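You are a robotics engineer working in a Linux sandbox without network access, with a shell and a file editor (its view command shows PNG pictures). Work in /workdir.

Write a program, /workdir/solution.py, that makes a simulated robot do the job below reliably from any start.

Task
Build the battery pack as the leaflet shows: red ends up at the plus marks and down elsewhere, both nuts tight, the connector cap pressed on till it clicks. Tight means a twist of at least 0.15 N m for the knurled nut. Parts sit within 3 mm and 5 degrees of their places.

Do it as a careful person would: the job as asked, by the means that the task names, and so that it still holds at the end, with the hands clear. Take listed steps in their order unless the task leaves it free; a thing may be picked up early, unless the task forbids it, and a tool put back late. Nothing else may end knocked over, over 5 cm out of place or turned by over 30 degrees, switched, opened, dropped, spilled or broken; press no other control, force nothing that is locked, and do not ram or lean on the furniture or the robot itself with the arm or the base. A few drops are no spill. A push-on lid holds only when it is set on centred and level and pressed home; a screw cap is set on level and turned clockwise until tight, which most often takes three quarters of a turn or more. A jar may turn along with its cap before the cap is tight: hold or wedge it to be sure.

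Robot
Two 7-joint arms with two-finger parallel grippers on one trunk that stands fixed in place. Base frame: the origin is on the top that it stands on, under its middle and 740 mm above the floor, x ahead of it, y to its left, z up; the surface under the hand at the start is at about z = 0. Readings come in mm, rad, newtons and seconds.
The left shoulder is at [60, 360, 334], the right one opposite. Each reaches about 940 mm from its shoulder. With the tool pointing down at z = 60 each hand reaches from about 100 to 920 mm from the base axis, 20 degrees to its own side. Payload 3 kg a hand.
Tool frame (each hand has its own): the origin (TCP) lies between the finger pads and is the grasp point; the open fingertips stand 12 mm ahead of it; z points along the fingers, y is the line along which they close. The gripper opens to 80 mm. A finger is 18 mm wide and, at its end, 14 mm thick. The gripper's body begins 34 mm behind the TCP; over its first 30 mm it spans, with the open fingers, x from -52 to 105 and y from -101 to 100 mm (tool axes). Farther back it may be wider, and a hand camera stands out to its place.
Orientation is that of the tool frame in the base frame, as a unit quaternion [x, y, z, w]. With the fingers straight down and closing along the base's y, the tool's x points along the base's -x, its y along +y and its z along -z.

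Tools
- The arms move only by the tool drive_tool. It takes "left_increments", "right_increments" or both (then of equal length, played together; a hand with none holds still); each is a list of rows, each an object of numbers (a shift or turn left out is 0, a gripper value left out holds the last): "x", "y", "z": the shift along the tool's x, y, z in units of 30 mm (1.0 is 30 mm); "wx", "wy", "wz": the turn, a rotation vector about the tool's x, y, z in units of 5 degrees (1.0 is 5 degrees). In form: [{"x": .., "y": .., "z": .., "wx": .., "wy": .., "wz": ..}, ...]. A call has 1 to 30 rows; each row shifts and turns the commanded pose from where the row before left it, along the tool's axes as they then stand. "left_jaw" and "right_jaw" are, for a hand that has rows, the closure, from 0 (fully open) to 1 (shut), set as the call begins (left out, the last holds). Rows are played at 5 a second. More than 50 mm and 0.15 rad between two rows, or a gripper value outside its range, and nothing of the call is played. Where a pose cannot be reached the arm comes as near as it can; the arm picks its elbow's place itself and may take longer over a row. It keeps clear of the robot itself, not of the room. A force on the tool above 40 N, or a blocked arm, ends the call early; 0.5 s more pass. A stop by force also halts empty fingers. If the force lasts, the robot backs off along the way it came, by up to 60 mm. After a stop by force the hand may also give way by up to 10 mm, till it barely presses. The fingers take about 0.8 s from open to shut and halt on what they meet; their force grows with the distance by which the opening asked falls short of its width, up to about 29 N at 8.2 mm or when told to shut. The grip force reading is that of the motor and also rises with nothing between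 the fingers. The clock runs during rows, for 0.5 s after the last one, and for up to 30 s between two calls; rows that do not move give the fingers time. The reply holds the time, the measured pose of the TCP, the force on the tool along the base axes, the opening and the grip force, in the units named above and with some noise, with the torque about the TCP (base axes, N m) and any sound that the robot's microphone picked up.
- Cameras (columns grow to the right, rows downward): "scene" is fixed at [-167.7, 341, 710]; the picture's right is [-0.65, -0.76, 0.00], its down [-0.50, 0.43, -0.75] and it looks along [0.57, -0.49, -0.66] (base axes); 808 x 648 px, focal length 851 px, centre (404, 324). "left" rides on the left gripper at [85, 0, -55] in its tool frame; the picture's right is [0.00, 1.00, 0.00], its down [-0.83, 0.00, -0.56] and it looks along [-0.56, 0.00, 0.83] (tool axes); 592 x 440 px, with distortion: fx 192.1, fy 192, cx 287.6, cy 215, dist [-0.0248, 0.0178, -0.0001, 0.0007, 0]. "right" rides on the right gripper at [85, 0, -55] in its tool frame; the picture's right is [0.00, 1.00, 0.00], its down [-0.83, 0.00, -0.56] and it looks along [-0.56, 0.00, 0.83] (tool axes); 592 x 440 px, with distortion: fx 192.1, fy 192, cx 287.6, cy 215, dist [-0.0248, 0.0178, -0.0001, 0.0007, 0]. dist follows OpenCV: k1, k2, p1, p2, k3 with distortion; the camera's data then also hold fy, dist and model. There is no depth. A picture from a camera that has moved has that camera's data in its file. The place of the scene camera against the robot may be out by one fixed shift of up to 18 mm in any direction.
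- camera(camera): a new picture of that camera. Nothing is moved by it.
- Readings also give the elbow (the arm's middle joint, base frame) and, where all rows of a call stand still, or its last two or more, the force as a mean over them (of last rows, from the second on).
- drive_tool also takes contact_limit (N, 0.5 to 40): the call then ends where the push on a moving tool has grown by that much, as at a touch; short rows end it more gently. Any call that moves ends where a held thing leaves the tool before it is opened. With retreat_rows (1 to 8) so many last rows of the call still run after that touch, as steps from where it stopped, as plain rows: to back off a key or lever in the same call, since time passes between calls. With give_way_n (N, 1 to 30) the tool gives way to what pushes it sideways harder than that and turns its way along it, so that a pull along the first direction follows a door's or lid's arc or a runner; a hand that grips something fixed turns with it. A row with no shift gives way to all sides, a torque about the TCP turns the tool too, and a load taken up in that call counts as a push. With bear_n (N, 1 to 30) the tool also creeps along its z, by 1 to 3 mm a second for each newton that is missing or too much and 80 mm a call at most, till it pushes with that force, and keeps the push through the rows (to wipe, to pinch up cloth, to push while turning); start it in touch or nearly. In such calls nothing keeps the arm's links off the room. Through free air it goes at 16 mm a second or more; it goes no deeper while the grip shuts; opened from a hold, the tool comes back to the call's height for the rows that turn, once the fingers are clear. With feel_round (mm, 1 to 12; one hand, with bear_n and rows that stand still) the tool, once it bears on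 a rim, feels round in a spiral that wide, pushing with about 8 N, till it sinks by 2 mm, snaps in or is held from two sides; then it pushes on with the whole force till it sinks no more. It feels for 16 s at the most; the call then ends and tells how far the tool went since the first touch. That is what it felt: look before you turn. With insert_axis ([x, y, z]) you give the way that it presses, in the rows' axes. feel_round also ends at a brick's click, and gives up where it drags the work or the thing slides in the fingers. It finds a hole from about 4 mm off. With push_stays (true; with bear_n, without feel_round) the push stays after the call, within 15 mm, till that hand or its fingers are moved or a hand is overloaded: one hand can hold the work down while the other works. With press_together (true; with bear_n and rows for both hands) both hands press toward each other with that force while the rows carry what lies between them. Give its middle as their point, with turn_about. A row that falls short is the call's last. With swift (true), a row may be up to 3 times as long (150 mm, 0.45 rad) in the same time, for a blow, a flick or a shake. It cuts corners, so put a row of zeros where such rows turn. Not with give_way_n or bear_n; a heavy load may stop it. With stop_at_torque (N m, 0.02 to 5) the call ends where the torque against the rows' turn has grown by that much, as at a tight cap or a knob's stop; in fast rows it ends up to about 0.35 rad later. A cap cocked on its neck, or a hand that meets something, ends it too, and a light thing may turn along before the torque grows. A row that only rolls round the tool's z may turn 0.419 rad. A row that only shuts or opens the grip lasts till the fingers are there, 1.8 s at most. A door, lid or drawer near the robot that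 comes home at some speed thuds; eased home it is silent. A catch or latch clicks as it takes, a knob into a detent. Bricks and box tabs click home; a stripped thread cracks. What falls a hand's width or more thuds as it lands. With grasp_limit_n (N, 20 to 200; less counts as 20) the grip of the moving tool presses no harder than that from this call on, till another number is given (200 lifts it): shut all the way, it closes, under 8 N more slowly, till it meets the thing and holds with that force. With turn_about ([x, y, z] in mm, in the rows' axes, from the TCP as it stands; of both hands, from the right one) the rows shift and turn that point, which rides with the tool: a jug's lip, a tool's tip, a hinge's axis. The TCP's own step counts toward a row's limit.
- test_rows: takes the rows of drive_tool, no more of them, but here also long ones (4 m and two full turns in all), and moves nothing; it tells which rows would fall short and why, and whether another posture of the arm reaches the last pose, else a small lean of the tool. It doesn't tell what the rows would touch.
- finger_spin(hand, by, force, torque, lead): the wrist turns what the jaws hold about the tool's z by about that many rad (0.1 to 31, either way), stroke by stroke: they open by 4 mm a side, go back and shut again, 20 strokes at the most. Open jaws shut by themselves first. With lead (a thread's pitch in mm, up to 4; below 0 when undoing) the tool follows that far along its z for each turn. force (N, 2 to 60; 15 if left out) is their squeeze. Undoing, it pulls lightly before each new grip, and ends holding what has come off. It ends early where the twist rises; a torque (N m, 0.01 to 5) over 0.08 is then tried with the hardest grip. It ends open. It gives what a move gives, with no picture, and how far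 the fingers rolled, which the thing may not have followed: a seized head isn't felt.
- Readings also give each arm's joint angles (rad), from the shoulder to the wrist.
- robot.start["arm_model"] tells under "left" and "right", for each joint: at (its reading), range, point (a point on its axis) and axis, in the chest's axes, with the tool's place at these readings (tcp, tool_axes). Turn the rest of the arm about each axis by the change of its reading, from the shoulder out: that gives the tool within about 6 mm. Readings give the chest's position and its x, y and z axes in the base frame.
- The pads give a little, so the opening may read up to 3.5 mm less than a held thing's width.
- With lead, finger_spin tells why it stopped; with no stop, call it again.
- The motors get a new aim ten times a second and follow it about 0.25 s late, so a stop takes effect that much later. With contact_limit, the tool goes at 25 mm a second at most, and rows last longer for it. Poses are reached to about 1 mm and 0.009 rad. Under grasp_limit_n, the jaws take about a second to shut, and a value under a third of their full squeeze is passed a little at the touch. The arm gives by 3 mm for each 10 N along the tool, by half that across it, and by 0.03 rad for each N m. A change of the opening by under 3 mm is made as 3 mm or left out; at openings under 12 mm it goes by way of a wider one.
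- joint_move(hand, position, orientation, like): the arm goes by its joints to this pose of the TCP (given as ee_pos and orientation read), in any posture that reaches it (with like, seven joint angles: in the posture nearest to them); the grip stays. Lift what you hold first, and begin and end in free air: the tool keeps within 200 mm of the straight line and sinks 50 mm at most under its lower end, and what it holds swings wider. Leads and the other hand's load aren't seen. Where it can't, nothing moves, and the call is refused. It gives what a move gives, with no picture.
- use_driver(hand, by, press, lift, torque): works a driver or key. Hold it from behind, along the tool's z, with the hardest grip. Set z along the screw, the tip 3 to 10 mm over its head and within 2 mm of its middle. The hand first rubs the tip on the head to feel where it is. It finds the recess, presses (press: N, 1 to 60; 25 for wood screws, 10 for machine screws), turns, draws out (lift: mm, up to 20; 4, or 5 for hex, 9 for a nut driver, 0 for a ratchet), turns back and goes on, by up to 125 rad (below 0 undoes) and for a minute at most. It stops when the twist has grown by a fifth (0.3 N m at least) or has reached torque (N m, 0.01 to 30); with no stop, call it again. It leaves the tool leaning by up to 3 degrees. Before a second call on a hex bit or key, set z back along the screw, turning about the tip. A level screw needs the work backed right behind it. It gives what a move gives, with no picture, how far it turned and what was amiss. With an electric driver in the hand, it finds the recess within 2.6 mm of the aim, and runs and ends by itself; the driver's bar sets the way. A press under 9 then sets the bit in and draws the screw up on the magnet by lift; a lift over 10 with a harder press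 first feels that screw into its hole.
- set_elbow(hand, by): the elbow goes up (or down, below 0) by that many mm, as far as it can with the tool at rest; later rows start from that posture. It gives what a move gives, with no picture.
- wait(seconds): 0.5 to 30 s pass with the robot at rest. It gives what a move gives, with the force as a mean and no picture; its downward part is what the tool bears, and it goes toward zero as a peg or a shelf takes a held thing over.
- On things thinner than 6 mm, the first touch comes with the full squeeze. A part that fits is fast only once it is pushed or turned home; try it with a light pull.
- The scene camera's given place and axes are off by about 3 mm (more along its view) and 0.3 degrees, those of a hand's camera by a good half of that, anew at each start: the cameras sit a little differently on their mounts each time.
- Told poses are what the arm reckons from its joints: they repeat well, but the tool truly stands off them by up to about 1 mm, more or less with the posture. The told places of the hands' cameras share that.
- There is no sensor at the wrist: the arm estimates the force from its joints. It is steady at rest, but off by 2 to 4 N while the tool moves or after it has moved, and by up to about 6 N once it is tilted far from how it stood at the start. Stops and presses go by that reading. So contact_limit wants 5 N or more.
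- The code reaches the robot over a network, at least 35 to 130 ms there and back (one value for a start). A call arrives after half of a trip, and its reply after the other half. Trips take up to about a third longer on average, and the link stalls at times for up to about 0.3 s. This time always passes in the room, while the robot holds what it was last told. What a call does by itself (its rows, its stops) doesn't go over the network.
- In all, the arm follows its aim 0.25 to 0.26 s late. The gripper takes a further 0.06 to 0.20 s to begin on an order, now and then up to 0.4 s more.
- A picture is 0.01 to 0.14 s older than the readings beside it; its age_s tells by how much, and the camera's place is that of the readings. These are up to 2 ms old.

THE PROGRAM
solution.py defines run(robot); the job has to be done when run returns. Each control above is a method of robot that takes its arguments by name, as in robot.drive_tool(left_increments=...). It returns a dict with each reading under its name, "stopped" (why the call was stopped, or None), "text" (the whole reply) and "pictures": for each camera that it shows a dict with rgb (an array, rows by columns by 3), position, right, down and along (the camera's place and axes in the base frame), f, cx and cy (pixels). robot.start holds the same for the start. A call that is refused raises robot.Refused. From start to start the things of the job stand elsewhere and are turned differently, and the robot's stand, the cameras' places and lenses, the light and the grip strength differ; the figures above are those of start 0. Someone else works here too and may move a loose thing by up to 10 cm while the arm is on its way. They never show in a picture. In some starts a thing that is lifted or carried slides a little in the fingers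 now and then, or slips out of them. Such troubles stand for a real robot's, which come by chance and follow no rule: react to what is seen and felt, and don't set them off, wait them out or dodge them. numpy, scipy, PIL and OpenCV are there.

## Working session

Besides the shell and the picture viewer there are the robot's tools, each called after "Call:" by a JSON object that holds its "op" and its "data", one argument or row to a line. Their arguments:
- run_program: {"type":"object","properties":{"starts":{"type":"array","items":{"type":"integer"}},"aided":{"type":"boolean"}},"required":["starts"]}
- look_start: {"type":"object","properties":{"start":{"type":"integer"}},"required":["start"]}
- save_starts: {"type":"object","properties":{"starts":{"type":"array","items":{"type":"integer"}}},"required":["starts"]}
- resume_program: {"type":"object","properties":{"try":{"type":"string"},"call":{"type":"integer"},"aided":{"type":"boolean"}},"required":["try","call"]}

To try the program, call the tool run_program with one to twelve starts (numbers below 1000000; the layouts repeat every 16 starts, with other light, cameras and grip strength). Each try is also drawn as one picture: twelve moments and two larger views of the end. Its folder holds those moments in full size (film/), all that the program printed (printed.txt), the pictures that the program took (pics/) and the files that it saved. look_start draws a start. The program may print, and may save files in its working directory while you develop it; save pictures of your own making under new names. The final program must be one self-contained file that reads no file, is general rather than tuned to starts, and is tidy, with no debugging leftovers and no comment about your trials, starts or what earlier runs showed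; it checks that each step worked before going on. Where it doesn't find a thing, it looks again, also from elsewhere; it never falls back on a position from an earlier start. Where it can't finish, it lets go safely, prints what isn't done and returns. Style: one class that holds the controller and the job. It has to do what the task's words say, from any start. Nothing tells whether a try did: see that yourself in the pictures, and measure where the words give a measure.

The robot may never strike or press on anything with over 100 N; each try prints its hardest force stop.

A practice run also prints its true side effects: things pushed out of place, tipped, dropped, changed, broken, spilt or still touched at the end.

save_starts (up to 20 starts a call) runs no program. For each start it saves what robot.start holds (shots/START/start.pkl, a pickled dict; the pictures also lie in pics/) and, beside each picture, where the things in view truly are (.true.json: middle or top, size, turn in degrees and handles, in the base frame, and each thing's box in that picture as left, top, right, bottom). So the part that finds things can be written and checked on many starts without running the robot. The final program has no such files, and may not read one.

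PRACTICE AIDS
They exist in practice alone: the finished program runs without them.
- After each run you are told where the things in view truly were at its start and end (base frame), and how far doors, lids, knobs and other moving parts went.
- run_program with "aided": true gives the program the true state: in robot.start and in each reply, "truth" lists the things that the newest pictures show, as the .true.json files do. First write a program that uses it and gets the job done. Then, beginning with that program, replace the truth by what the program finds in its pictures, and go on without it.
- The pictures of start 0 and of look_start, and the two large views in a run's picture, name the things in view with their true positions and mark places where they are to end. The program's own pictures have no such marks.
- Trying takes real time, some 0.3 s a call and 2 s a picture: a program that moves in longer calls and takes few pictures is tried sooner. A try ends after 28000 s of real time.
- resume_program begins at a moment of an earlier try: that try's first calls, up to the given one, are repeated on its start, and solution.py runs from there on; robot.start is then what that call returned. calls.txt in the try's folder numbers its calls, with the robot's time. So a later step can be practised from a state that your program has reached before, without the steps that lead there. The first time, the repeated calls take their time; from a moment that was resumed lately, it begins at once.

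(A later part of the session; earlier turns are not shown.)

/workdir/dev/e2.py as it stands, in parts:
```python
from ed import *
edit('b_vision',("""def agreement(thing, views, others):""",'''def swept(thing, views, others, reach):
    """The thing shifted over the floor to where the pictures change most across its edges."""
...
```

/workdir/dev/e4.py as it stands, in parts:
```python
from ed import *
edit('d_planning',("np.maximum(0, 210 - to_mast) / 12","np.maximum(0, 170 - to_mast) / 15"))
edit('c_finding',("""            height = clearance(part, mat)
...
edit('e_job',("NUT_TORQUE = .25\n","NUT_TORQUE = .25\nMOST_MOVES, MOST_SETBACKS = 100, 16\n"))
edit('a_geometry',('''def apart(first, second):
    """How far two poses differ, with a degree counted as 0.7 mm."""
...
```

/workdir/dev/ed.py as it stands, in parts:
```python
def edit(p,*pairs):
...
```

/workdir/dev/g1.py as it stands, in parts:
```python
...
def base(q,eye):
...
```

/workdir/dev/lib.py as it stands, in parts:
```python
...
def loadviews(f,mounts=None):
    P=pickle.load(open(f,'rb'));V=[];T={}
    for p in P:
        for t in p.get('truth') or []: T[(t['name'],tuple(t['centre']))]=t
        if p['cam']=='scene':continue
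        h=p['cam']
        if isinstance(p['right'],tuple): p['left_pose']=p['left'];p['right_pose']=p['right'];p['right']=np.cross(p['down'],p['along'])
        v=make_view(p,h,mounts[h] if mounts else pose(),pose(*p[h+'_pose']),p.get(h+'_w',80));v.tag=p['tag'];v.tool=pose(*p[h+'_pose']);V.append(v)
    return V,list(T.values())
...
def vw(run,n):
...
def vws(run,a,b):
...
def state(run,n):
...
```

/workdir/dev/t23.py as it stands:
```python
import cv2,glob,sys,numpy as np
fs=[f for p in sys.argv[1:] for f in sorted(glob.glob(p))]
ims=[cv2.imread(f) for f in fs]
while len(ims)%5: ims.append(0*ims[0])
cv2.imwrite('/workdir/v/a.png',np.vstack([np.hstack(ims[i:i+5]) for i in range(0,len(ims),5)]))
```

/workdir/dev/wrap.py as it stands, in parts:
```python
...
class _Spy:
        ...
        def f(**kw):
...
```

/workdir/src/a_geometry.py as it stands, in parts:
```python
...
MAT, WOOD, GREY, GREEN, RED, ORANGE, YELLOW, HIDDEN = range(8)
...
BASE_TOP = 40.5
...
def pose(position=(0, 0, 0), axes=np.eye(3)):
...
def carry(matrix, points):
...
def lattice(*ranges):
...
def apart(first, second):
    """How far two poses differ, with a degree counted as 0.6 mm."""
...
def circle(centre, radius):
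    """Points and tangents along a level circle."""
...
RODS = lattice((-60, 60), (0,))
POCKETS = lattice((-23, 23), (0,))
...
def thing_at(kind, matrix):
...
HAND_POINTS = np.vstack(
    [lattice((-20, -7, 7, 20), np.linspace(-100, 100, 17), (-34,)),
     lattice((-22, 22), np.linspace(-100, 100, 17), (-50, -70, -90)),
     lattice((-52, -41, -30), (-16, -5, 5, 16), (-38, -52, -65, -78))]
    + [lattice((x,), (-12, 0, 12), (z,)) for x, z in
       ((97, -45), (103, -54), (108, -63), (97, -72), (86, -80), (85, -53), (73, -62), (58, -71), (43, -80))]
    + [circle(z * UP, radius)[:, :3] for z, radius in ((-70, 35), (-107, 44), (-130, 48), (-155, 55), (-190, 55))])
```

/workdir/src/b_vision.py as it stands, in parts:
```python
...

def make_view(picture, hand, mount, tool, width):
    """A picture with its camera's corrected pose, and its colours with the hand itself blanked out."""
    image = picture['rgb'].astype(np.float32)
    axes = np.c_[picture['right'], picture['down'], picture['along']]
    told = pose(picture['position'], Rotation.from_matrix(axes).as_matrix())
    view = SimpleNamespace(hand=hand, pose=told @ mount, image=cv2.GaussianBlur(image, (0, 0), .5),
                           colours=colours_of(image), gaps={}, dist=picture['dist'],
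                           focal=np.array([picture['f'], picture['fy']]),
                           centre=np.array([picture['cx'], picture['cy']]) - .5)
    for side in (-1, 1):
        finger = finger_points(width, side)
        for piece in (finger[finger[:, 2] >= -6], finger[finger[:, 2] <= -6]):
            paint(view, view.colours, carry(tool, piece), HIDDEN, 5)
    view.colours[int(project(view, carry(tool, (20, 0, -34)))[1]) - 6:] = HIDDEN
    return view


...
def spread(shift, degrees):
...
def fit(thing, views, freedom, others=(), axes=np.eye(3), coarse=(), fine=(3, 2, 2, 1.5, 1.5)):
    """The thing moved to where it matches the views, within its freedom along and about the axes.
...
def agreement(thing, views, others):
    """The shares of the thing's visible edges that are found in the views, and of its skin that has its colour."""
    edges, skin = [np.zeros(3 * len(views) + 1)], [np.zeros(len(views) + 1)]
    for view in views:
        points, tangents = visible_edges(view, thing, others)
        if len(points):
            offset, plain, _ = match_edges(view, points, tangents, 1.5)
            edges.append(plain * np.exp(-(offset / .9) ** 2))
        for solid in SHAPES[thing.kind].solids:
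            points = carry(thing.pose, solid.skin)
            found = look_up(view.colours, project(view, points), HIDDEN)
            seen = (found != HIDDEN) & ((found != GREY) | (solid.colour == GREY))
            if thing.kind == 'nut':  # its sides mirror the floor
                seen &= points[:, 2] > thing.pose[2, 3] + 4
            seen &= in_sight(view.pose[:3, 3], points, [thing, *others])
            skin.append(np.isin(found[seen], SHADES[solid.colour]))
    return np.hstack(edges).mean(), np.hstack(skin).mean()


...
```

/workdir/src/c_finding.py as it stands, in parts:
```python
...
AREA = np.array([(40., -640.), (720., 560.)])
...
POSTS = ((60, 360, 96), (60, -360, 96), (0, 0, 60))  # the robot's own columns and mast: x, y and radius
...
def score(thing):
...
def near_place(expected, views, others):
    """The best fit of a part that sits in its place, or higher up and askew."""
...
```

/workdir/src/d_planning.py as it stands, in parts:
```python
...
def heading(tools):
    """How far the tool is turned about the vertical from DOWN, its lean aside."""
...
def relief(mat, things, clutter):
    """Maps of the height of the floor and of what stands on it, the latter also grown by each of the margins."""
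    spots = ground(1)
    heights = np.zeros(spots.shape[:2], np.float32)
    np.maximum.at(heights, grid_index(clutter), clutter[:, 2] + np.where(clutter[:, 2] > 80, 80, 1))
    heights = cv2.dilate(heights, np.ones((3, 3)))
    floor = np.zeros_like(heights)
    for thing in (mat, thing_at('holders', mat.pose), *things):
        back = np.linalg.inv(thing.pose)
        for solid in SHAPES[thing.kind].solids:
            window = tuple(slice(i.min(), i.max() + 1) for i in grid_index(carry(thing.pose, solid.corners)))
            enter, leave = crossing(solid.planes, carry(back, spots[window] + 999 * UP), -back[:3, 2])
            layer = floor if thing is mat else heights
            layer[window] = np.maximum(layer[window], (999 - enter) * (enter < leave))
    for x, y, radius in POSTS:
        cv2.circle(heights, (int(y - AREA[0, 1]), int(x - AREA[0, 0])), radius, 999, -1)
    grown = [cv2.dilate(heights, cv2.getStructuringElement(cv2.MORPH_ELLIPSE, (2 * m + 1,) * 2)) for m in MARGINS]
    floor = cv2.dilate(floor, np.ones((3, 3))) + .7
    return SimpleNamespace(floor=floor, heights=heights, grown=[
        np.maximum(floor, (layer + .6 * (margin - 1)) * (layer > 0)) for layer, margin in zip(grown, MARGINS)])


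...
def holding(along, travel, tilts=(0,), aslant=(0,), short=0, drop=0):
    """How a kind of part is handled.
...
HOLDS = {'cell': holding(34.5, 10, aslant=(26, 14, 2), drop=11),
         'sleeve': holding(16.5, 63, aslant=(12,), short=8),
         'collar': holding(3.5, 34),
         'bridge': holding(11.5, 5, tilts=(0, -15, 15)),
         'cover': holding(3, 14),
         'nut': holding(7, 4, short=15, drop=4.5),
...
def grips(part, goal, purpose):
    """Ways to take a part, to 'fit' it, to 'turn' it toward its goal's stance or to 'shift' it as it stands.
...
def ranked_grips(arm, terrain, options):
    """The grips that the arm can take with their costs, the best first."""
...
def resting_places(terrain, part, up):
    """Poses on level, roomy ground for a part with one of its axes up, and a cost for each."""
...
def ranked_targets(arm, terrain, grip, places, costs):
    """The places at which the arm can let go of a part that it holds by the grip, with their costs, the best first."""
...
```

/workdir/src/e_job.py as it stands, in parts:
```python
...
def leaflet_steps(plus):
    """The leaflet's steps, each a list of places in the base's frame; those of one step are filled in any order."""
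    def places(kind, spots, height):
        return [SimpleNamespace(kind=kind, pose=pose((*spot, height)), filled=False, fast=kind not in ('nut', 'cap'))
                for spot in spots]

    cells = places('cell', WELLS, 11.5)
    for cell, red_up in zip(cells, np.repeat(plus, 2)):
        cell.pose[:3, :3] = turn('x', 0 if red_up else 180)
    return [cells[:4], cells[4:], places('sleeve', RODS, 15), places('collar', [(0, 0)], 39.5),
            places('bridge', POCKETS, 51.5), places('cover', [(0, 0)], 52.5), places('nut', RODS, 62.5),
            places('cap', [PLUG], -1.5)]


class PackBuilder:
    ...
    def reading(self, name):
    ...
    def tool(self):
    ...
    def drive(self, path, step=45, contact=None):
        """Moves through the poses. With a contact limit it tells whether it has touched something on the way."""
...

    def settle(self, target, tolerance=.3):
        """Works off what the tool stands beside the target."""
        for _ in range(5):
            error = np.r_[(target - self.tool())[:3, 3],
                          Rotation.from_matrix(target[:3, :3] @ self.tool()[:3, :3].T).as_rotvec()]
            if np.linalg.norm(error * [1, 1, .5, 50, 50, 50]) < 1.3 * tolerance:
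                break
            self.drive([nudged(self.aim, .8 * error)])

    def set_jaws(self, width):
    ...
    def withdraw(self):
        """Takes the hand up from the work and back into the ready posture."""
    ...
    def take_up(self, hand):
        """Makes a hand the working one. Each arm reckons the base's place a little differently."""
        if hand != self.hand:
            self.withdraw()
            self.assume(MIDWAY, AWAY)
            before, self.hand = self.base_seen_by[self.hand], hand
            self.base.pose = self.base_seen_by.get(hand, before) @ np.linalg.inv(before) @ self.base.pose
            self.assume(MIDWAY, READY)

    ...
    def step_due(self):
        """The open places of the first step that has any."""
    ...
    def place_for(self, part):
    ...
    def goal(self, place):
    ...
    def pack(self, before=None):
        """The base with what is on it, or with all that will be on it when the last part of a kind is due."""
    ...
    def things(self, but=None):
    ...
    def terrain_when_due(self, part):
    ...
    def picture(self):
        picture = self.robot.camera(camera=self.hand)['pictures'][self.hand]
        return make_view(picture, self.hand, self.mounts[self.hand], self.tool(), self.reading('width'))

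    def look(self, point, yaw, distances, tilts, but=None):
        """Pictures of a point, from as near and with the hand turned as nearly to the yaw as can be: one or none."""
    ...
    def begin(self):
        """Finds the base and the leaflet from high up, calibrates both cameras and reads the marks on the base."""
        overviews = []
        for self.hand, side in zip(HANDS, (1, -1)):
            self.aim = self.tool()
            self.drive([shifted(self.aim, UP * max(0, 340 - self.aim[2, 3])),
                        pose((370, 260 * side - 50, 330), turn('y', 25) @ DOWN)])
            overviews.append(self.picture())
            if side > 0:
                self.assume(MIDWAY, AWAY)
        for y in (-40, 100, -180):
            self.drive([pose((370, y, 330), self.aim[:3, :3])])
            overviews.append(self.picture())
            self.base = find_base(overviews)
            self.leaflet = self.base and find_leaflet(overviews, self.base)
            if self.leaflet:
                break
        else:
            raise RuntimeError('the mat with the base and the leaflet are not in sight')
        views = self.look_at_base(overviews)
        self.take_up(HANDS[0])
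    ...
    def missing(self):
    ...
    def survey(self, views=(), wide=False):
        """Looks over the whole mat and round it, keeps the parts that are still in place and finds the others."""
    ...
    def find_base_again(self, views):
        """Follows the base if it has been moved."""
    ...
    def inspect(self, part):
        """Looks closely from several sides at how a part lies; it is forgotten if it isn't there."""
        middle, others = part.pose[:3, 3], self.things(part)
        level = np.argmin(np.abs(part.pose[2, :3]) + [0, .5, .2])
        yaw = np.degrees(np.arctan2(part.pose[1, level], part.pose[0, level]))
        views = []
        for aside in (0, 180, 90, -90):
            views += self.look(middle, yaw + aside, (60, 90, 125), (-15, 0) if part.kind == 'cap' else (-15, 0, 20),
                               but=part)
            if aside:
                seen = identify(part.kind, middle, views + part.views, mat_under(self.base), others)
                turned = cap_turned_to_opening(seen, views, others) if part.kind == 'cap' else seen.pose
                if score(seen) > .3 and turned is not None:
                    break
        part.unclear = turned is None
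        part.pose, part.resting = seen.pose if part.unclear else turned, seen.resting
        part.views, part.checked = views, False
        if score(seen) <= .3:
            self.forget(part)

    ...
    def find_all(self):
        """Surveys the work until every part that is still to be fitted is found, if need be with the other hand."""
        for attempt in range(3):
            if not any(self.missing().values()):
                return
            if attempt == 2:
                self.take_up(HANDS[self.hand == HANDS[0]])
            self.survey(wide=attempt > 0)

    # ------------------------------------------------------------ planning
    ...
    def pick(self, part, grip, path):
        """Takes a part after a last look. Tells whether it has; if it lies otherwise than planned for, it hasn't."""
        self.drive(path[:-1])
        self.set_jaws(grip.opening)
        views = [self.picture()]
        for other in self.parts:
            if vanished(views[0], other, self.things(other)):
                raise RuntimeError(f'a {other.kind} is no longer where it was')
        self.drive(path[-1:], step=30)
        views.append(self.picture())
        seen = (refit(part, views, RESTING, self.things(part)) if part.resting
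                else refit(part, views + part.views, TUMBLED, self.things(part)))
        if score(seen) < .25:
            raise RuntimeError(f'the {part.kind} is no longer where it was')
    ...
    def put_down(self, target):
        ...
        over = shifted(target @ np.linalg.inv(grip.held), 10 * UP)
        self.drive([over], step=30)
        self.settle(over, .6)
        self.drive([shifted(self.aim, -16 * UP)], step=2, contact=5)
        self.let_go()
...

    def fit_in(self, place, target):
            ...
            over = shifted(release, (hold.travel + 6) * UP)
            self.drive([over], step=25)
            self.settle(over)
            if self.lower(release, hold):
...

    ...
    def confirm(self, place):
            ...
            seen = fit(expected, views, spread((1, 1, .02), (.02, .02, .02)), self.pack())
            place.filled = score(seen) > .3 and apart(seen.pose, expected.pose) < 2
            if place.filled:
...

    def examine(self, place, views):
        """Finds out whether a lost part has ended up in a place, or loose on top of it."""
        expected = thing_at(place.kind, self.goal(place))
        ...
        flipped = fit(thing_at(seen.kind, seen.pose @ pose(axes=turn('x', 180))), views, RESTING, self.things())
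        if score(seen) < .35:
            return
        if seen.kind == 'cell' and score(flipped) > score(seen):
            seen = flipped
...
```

```bash
cd /workdir; ls runs/024_start13/st | tr '\n' ' '; cat > dev/t21.py <<'E'
from lib import *
run='024_start13'
for n in map(int,sys.argv[1:]):
  b=state(run,n);part=[p for p in b.parts if p.kind=='bridge' and p.pose[0,3]<220][0];place=b.place_for(part);goal=b.goal(place);print(part.pose)
  terrain=b.terrain(b.things(part));later=b.terrain_when_due(part)
  for short in (0,25):
    HOLDS['bridge'].short=short
    G=grips(part,goal,'turn')
    for hand,arm in b.arms.items():
        R=ranked_grips(arm,terrain,G);print(short,hand,len(G),len(R))
        for c,g in R[:4]:
            P=resting_places(terrain,part,g.up);T=ranked_targets(arm,terrain,g,*P)
            print('  ',round(c,1),g.tool[:3,3],np.degrees(heading(g.tool)).round(),g.tool[2,:3],g.up,len(P[0]),len(T),[round(t[0],1) for t in T[:3]])
E
cd dev; OMP_NUM_THREADS=1 python t21.py $(ls ../runs/024_start13/st | head -1 | cut -c1-4 | sed 's/^0*//') 2>&1 | head -70; cd ..; python dev/t23.py 'runs/024_start13/ov/*near*' 'runs/024_start13/ov/04[78]*confirm*' 'runs/024_start6/ov/0[56]*confirm*'
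```

```text
0111.pkl 0140.pkl 0165.pkl 0193.pkl 0216.pkl 0242.pkl 0271.pkl 0295.pkl 0345.pkl 0368.pkl 0389.pkl 0425.pkl 0451.pkl 0479.pkl 0500.pkl 0529.pkl 0553.pkl 0595.pkl 0660.pkl 0702.pkl 0756.pkl 0779.pkl 0808.pkl 0833.pkl [[   0.88    0.18   -0.45  200.92]
 [  -0.19    0.98    0.01 -333.84]
 [   0.44    0.08    0.89   17.54]
 [   0.      0.      0.      1.  ]]
0 left 772 16
   4.7 [ 195.28 -333.71   28.71] 171.0 [-0.4  -0.08 -0.91] [0. 0. 1.] 900 0 []
   4.7 [ 195.44 -333.71   28.4 ] 171.0 [-0.48 -0.08 -0.88] [0. 0. 1.] 900 0 []
   4.8 [ 195.65 -333.72   27.98] 165.0 [-0.56 -0.14 -0.82] [0. 0. 1.] 900 0 []
   6.4 [ 195.17 -333.71   28.93] -176.0 [-0.31  0.05 -0.95] [0. 0. 1.] 900 0 []
0 right 772 0
25 left 1604 32
   4.7 [ 195.28 -333.71   28.71] 171.0 [-0.4  -0.08 -0.91] [0. 0. 1.] 900 0 []
   4.7 [ 195.44 -333.71   28.4 ] 171.0 [-0.48 -0.08 -0.88] [0. 0. 1.] 900 0 []
   4.8 [ 195.65 -333.72   27.98] 165.0 [-0.56 -0.14 -0.82] [0. 0. 1.] 900 0 []
   6.4 [ 195.65 -333.72   27.98] 165.0 [-0.56 -0.14 -0.82] [ 0.42 -0.    0.91] 900 82 [np.float64(2.2), np.float64(2.5), np.float64(2.9)]
25 right 1604 0
```

View /workdir/v/a.png

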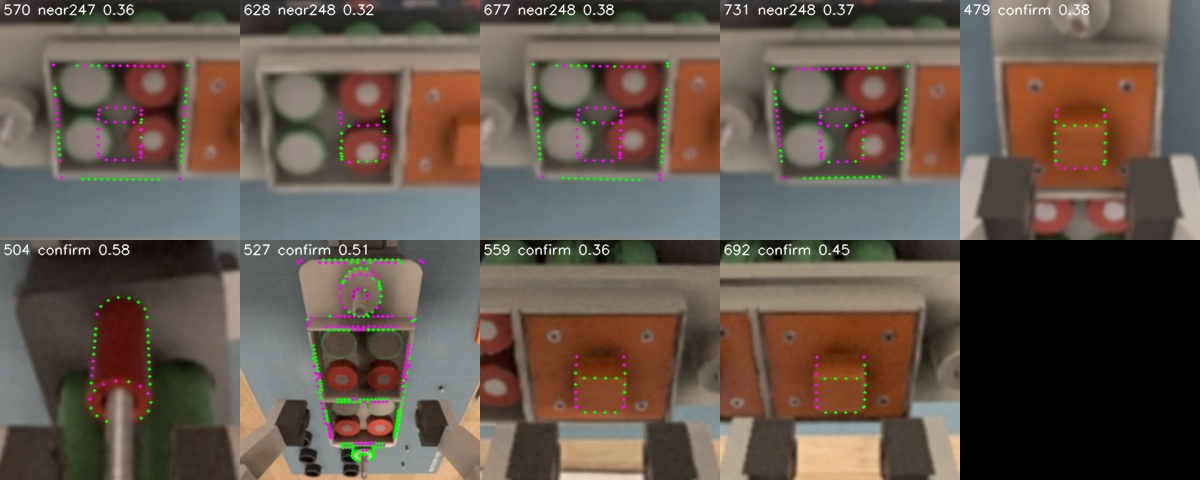

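```bash
cd /workdir/dev; cat > e5.py <<'E'
from ed import *
edit('a_geometry',("""    [lattice((-20, -7, 7, 20), np.linspace(-100, 100, 17), (-34,)),
     lattice((-22, 22), np.linspace(-100, 100, 17), (-50, -70, -90)),
     lattice((-52, -41, -30), (-16, -5, 5, 16), (-38, -52, -65, -78))]
    + [lattice((x,), (-12, 0, 12), (z,)) for x, z in
""","""    [lattice(np.linspace(-20, 20, 7), np.linspace(-100, 100, 31), (-34,)),
     lattice((-22, 22), np.linspace(-100, 100, 25), (-45, -56, -67, -78, -90)),
     lattice((-52, -45, -37, -30), np.linspace(-16, 16, 5), (-38,)),
     lattice((-52, -37), np.linspace(-16, 16, 5), (-48, -58, -68, -78))]
    + [lattice((x,), (-12, -4, 4, 12), (z,)) for x, z in
"""))
edit('b_vision',("seen = (found != HIDDEN) & ((found != GREY) | (solid.colour == GREY))","seen = (found != HIDDEN) & ((found != GREY) | (solid.colour in (GREY, ORANGE)))"),
('def make_view(picture, hand, mount, tool, width):','def make_view(picture, hand, mount, tool, width, time):'),
("view = SimpleNamespace(hand=hand, pose=","view = SimpleNamespace(hand=hand, time=time, pose="))
edit('d_planning',("holding(11.5, 5, tilts=(0, -15, 15))","holding(11.5, 5, tilts=(0, -15, 15), short=25)"),
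("""    for x, y, radius in POSTS:
        cv2.circle(heights, (int(y - AREA[0, 1]), int(x - AREA[0, 0])), radius, 999, -1)
""","""    rods = [(x, y, 4, BASE_TOP + 63.5) for x, y, _ in carry(mat.pose, np.c_[RODS, (0, 0)])]
    for x, y, radius, top in rods + [(*post, 999) for post in POSTS]:
        disc = cv2.circle(np.zeros_like(heights), (round(y - AREA[0, 1]), round(x - AREA[0, 0])), radius, top, -1)
        heights = np.maximum(heights, disc)
"""))
edit('e_job',("places('bridge', POCKETS, 51.5)","places('bridge', POCKETS, 52)"),
("self.tool(), self.reading('width'))\n\n    def look(","self.tool(), self.reading('width'),\n                         self.reply['time'])\n\n    def look("),
("""    def settle(self, target""",'''    def sink(self, target):
        """Goes gently down to the target, among the things."""
        if self.drive([target], step=5, contact=12):
            raise RuntimeError(f'the {self.hand} hand has met something on its way down')

    def settle(self, target'''),
("""        self.drive(path[:-1])
        self.set_jaws(grip.opening)
        views = [self.picture()]
""","""        if not part.resting and self.reply['time'] > part.views[0].time + 150:  # what leans may creep
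            self.inspect(part)
            return False
        self.drive(path[:-1])
        self.set_jaws(grip.opening)
        views = [self.picture()]
"""),
("        self.drive(path[-1:], step=30)\n","        self.sink(path[-1])\n"),
("        self.drive([over], step=30)\n","        self.sink(over)\n"),
("            self.drive([over], step=25)\n","            self.sink(over)\n"),
("        part.views, part.checked = views, False\n","        part.views, part.checked = views or part.views, False\n"),
("place.filled = score(seen) > .3 and apart(seen.pose, expected.pose) < 2","place.filled = score(seen) > .3 and seen.colour > .55 and apart(seen.pose, expected.pose) < 2"),
("    def examine(self, place, views):\n","    def examine(self, place, views, least):\n"),
("        if score(seen) < .35:\n            return\n","        if score(seen) < least or seen.colour < .55:\n            return\n"),
("""        views = []
        if any(self.missing()[place.kind] for place in self.step_due()):
            middle = np.mean([self.goal(place)[:3, 3] for place in self.step_due()], axis=0)
            for yaw in (0, 90, -90, 180):
                views += self.look(middle, yaw, (90, 120), (0,))
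            self.find_base_again(views)
            for place in self.step_due():
                if self.missing()[place.kind]:
                    self.examine(place, views)
        self.survey(views)
""","""        self.survey(self.search_pack(.45))
"""),
("""        self.withdraw()
        self.set_jaws(80)
""","""        self.withdraw()
"""),
("""    def examine(self, place""",'''    def search_pack(self, least):
        """Looks on the pack for a part that is due but missing, with the least score to go by. Gives the views."""
        views, step = [], self.step_due()
        if step and self.missing()[step[0].kind]:
            self.set_jaws(80)
            for yaw in (0, 90, -90, 180):
                views += self.look(np.mean([self.goal(place)[:3, 3] for place in step], axis=0), yaw, (90, 120), (0,))
            self.find_base_again(views)
            for place in step:
                if self.missing()[place.kind]:
                    self.examine(place, views, least)
        return views

    def examine(self, place'''),
("            self.survey(wide=attempt > 0)\n","            self.survey(self.search_pack(.33) if attempt else (), wide=attempt > 0)\n"),
)
E
python e5.py; sed -i "s/p.get(h+'_w',80));v.tag/p.get(h+'_w',80),0);v.tag/" lib.py; cat > t28.py <<'E'
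from lib import *
# place checks on recorded views
for run,n,a,b in (('024_start13',529,553,570),('024_start13',660,661,677),('024_start10',0,0,0)):
    if not n:
        L=open('/workdir/runs/%s/log.txt'%run).read();import re
        for m in re.finditer(r'\[(\d+) \S+ \S+ \S+ examine',L): print(run,m.group(1))
        continue
    B=state(run,n);V=vws(run,a,b);pl=[p for s in B.steps for p in s if p.kind=='bridge']
    for p in pl:
        p.pose[2,3]=52;f=p.filled;p.filled=False;e=thing_at('bridge',B.goal(p));t0=time.time();r=near_place(e,V,B.pack());p.filled=f
        print(run,f,len(V),'%.2f e%.2f c%.2f'%(score(r),r.edges,r.colour),apart(r.pose,e.pose).round(1),round(time.time()-t0,1))
for run in ('024_start13','024_start6','024_start10','024_start12'):
    L=open('/workdir/runs/%s/log.txt'%run).read();import re
    for m in re.finditer(r'\[(\d+) \S+ \S+ \S+ confirm bridge\[ *(\S+)',L):
        n=int(m.group(1));v=vw(run,n+1);st=max(int(f[-8:-4]) for f in glob.glob('/workdir/runs/%s/st/*'%run) if int(f[-8:-4])<n);B=state(run,st)
        e=thing_at('bridge',B.base.pose@pose((float(m.group(2)),0,52)));r=fit(e,[v],spread((1,1,.02),(.02,.02,.02)),B.pack());print(run,n,'%.2f e%.2f c%.2f'%(score(r),r.edges,r.colour))
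E
OMP_NUM_THREADS=1 python t28.py; grep -h 'confirm.fit' ../runs/024*/log.txt ../runs/022*/log.txt | awk '{k=$2; e=substr($3,2); c=substr($4,2); s=substr($5,2); n[k]++; S[k]=S[k]" "s"/"c} END{for(k in n) if(k!="cell") print k, S[k]}'; grep -h 'confirm.fit cell' ../runs/024*/log.txt ../runs/022*/log.txt | awk '{print substr($5,2)"/"substr($4,2)}' | sort | head -8 | tr '\n' ' '; grep -h near_place ../runs/024_start10/log.txt
```

```text
cap  0.00/0.00 0.51/0.73 0.00/0.00 0.50/0.73 0.00/0.00 0.49/0.73 0.00/0.00 0.58/0.73 0.00/0.00 0.50/0.73 0.00/0.00 0.60/0.73
nut  0.69/0.88 0.72/0.91 0.61/0.90 0.64/0.90 0.68/0.85 0.65/0.91 0.70/0.89 0.71/0.92 0.62/0.86 0.75/0.89 0.65/0.90 0.54/0.86 0.62/0.90 0.65/0.89 0.71/0.92
bridge  0.33/0.80 0.39/0.80 0.33/0.80 0.45/0.78 0.38/0.80 0.36/0.80 0.45/0.80 0.38/0.80 0.39/0.80 0.37/0.80 0.39/0.80 0.29/0.80 0.37/0.84 0.33/0.80 0.29/0.80 0.47/0.85 0.46/0.80
cover  0.63/0.75 0.45/0.75 0.51/0.75 0.46/0.75 0.61/0.75 0.53/0.75 0.60/0.75 0.62/0.75
collar  0.43/0.94 0.55/0.90 0.41/0.93 0.51/0.90 0.59/0.93 0.40/0.89 0.53/0.95 0.49/0.90
sleeve  0.58/0.90 0.45/0.71 0.46/0.88 0.59/0.94 0.53/0.92 0.47/0.67 0.68/0.88 0.58/0.94 0.59/0.91 0.66/0.80 0.49/0.91 0.57/0.94 0.51/0.90 0.46/0.73 0.58/0.92 0.68/0.93
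0.21/0.33 0.28/0.33 0.31/0.75 0.36/0.57 0.36/0.75 0.37/0.33 0.37/0.50 0.38/0.57     near_place sleeve s0.13 e0.45 d[-8.2  9.1 19.8  3.  19.9 -0.4] true-est [  7.9 112.5 -19.3]
    near_place collar s0.15 e0.25 d[11.1 -1.3  7.6 -0.2 -0.6  0. ] true-est [ 70.5 -53.2 -63.6]Traceback (most recent call last):
  File "/workdir/dev/t28.py", line 11, in <module>
    print(run,f,len(V),'%.2f e%.2f c%.2f'%(score(r),r.edges,r.colour),apart(r.pose,e.pose).round(1),round(time.time()-t0,1))
                                                                      ^^^^^^^^^^^^^^^^^^^^^^^^^^
AttributeError: 'float' object has no attribute 'round'
```

```bash
cd /workdir; ls; ls dev src; wc -l src/*; cat dev/t28.py
```

```text
__pycache__
dev
pics
runs
shots
solution.py
src
start0
v
dev:
build.sh
c1.py
cal0.pkl
cal1.pkl
cal10.pkl
cal2.pkl
cal4.pkl
cal6.pkl
cal7.pkl
cal8.pkl
dry.py
e1.py
e2.py
e3.py
e4.py
e5.py
ed.py
fitgeo.py
g1.py
g2.py
geo.py
kin.py
lg.sh
lib.py
mont.py
o1.txt
o2.txt
s0.py
t1.py
t10.py
t11.py
t12.py
t13.py
t14.py
t15.py
t2.py
t20.py
t21.py
t22.py
t23.py
t24.py
t25.py
t26.py
t27.py
t28.py
t3.py
t4.py
t5.py
t6.py
t7.py
t8.py
t9.py
world0.pkl
world1.pkl
world10.pkl
world2.pkl
world4.pkl
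world6.pkl
world7.pkl
world8.pkl
wrap.py
xbase.py

src:
a_geometry.py
b_vision.py
c_finding.py
d_planning.py
e_job.py
  197 src/a_geometry.py
  233 src/b_vision.py
  347 src/c_finding.py
  354 src/d_planning.py
  664 src/e_job.py
 1795 total
from lib import *
# place checks on recorded views
for run,n,a,b in (('024_start13',529,553,570),('024_start13',660,661,677),('024_start10',0,0,0)):
    if not n:
        L=open('/workdir/runs/%s/log.txt'%run).read();import re
        for m in re.finditer(r'\[(\d+) \S+ \S+ \S+ examine',L): print(run,m.group(1))
        continue
    B=state(run,n);V=vws(run,a,b);pl=[p for s in B.steps for p in s if p.kind=='bridge']
    for p in pl:
        p.pose[2,3]=52;f=p.filled;p.filled=False;e=thing_at('bridge',B.goal(p));t0=time.time();r=near_place(e,V,B.pack());p.filled=f
        print(run,f,len(V),'%.2f e%.2f c%.2f'%(score(r),r.edges,r.colour),apart(r.pose,e.pose).round(1),round(time.time()-t0,1))
for run in ('024_start13','024_start6','024_start10','024_start12'):
    L=open('/workdir/runs/%s/log.txt'%run).read();import re
    for m in re.finditer(r'\[(\d+) \S+ \S+ \S+ confirm bridge\[ *(\S+)',L):
        n=int(m.group(1));v=vw(run,n+1);st=max(int(f[-8:-4]) for f in glob.glob('/workdir/runs/%s/st/*'%run) if int(f[-8:-4])<n);B=state(run,st)
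        e=thing_at('bridge',B.base.pose@pose((float(m.group(2)),0,52)));r=fit(e,[v],spread((1,1,.02),(.02,.02,.02)),B.pack());print(run,n,'%.2f e%.2f c%.2f'%(score(r),r.edges,r.colour))
```

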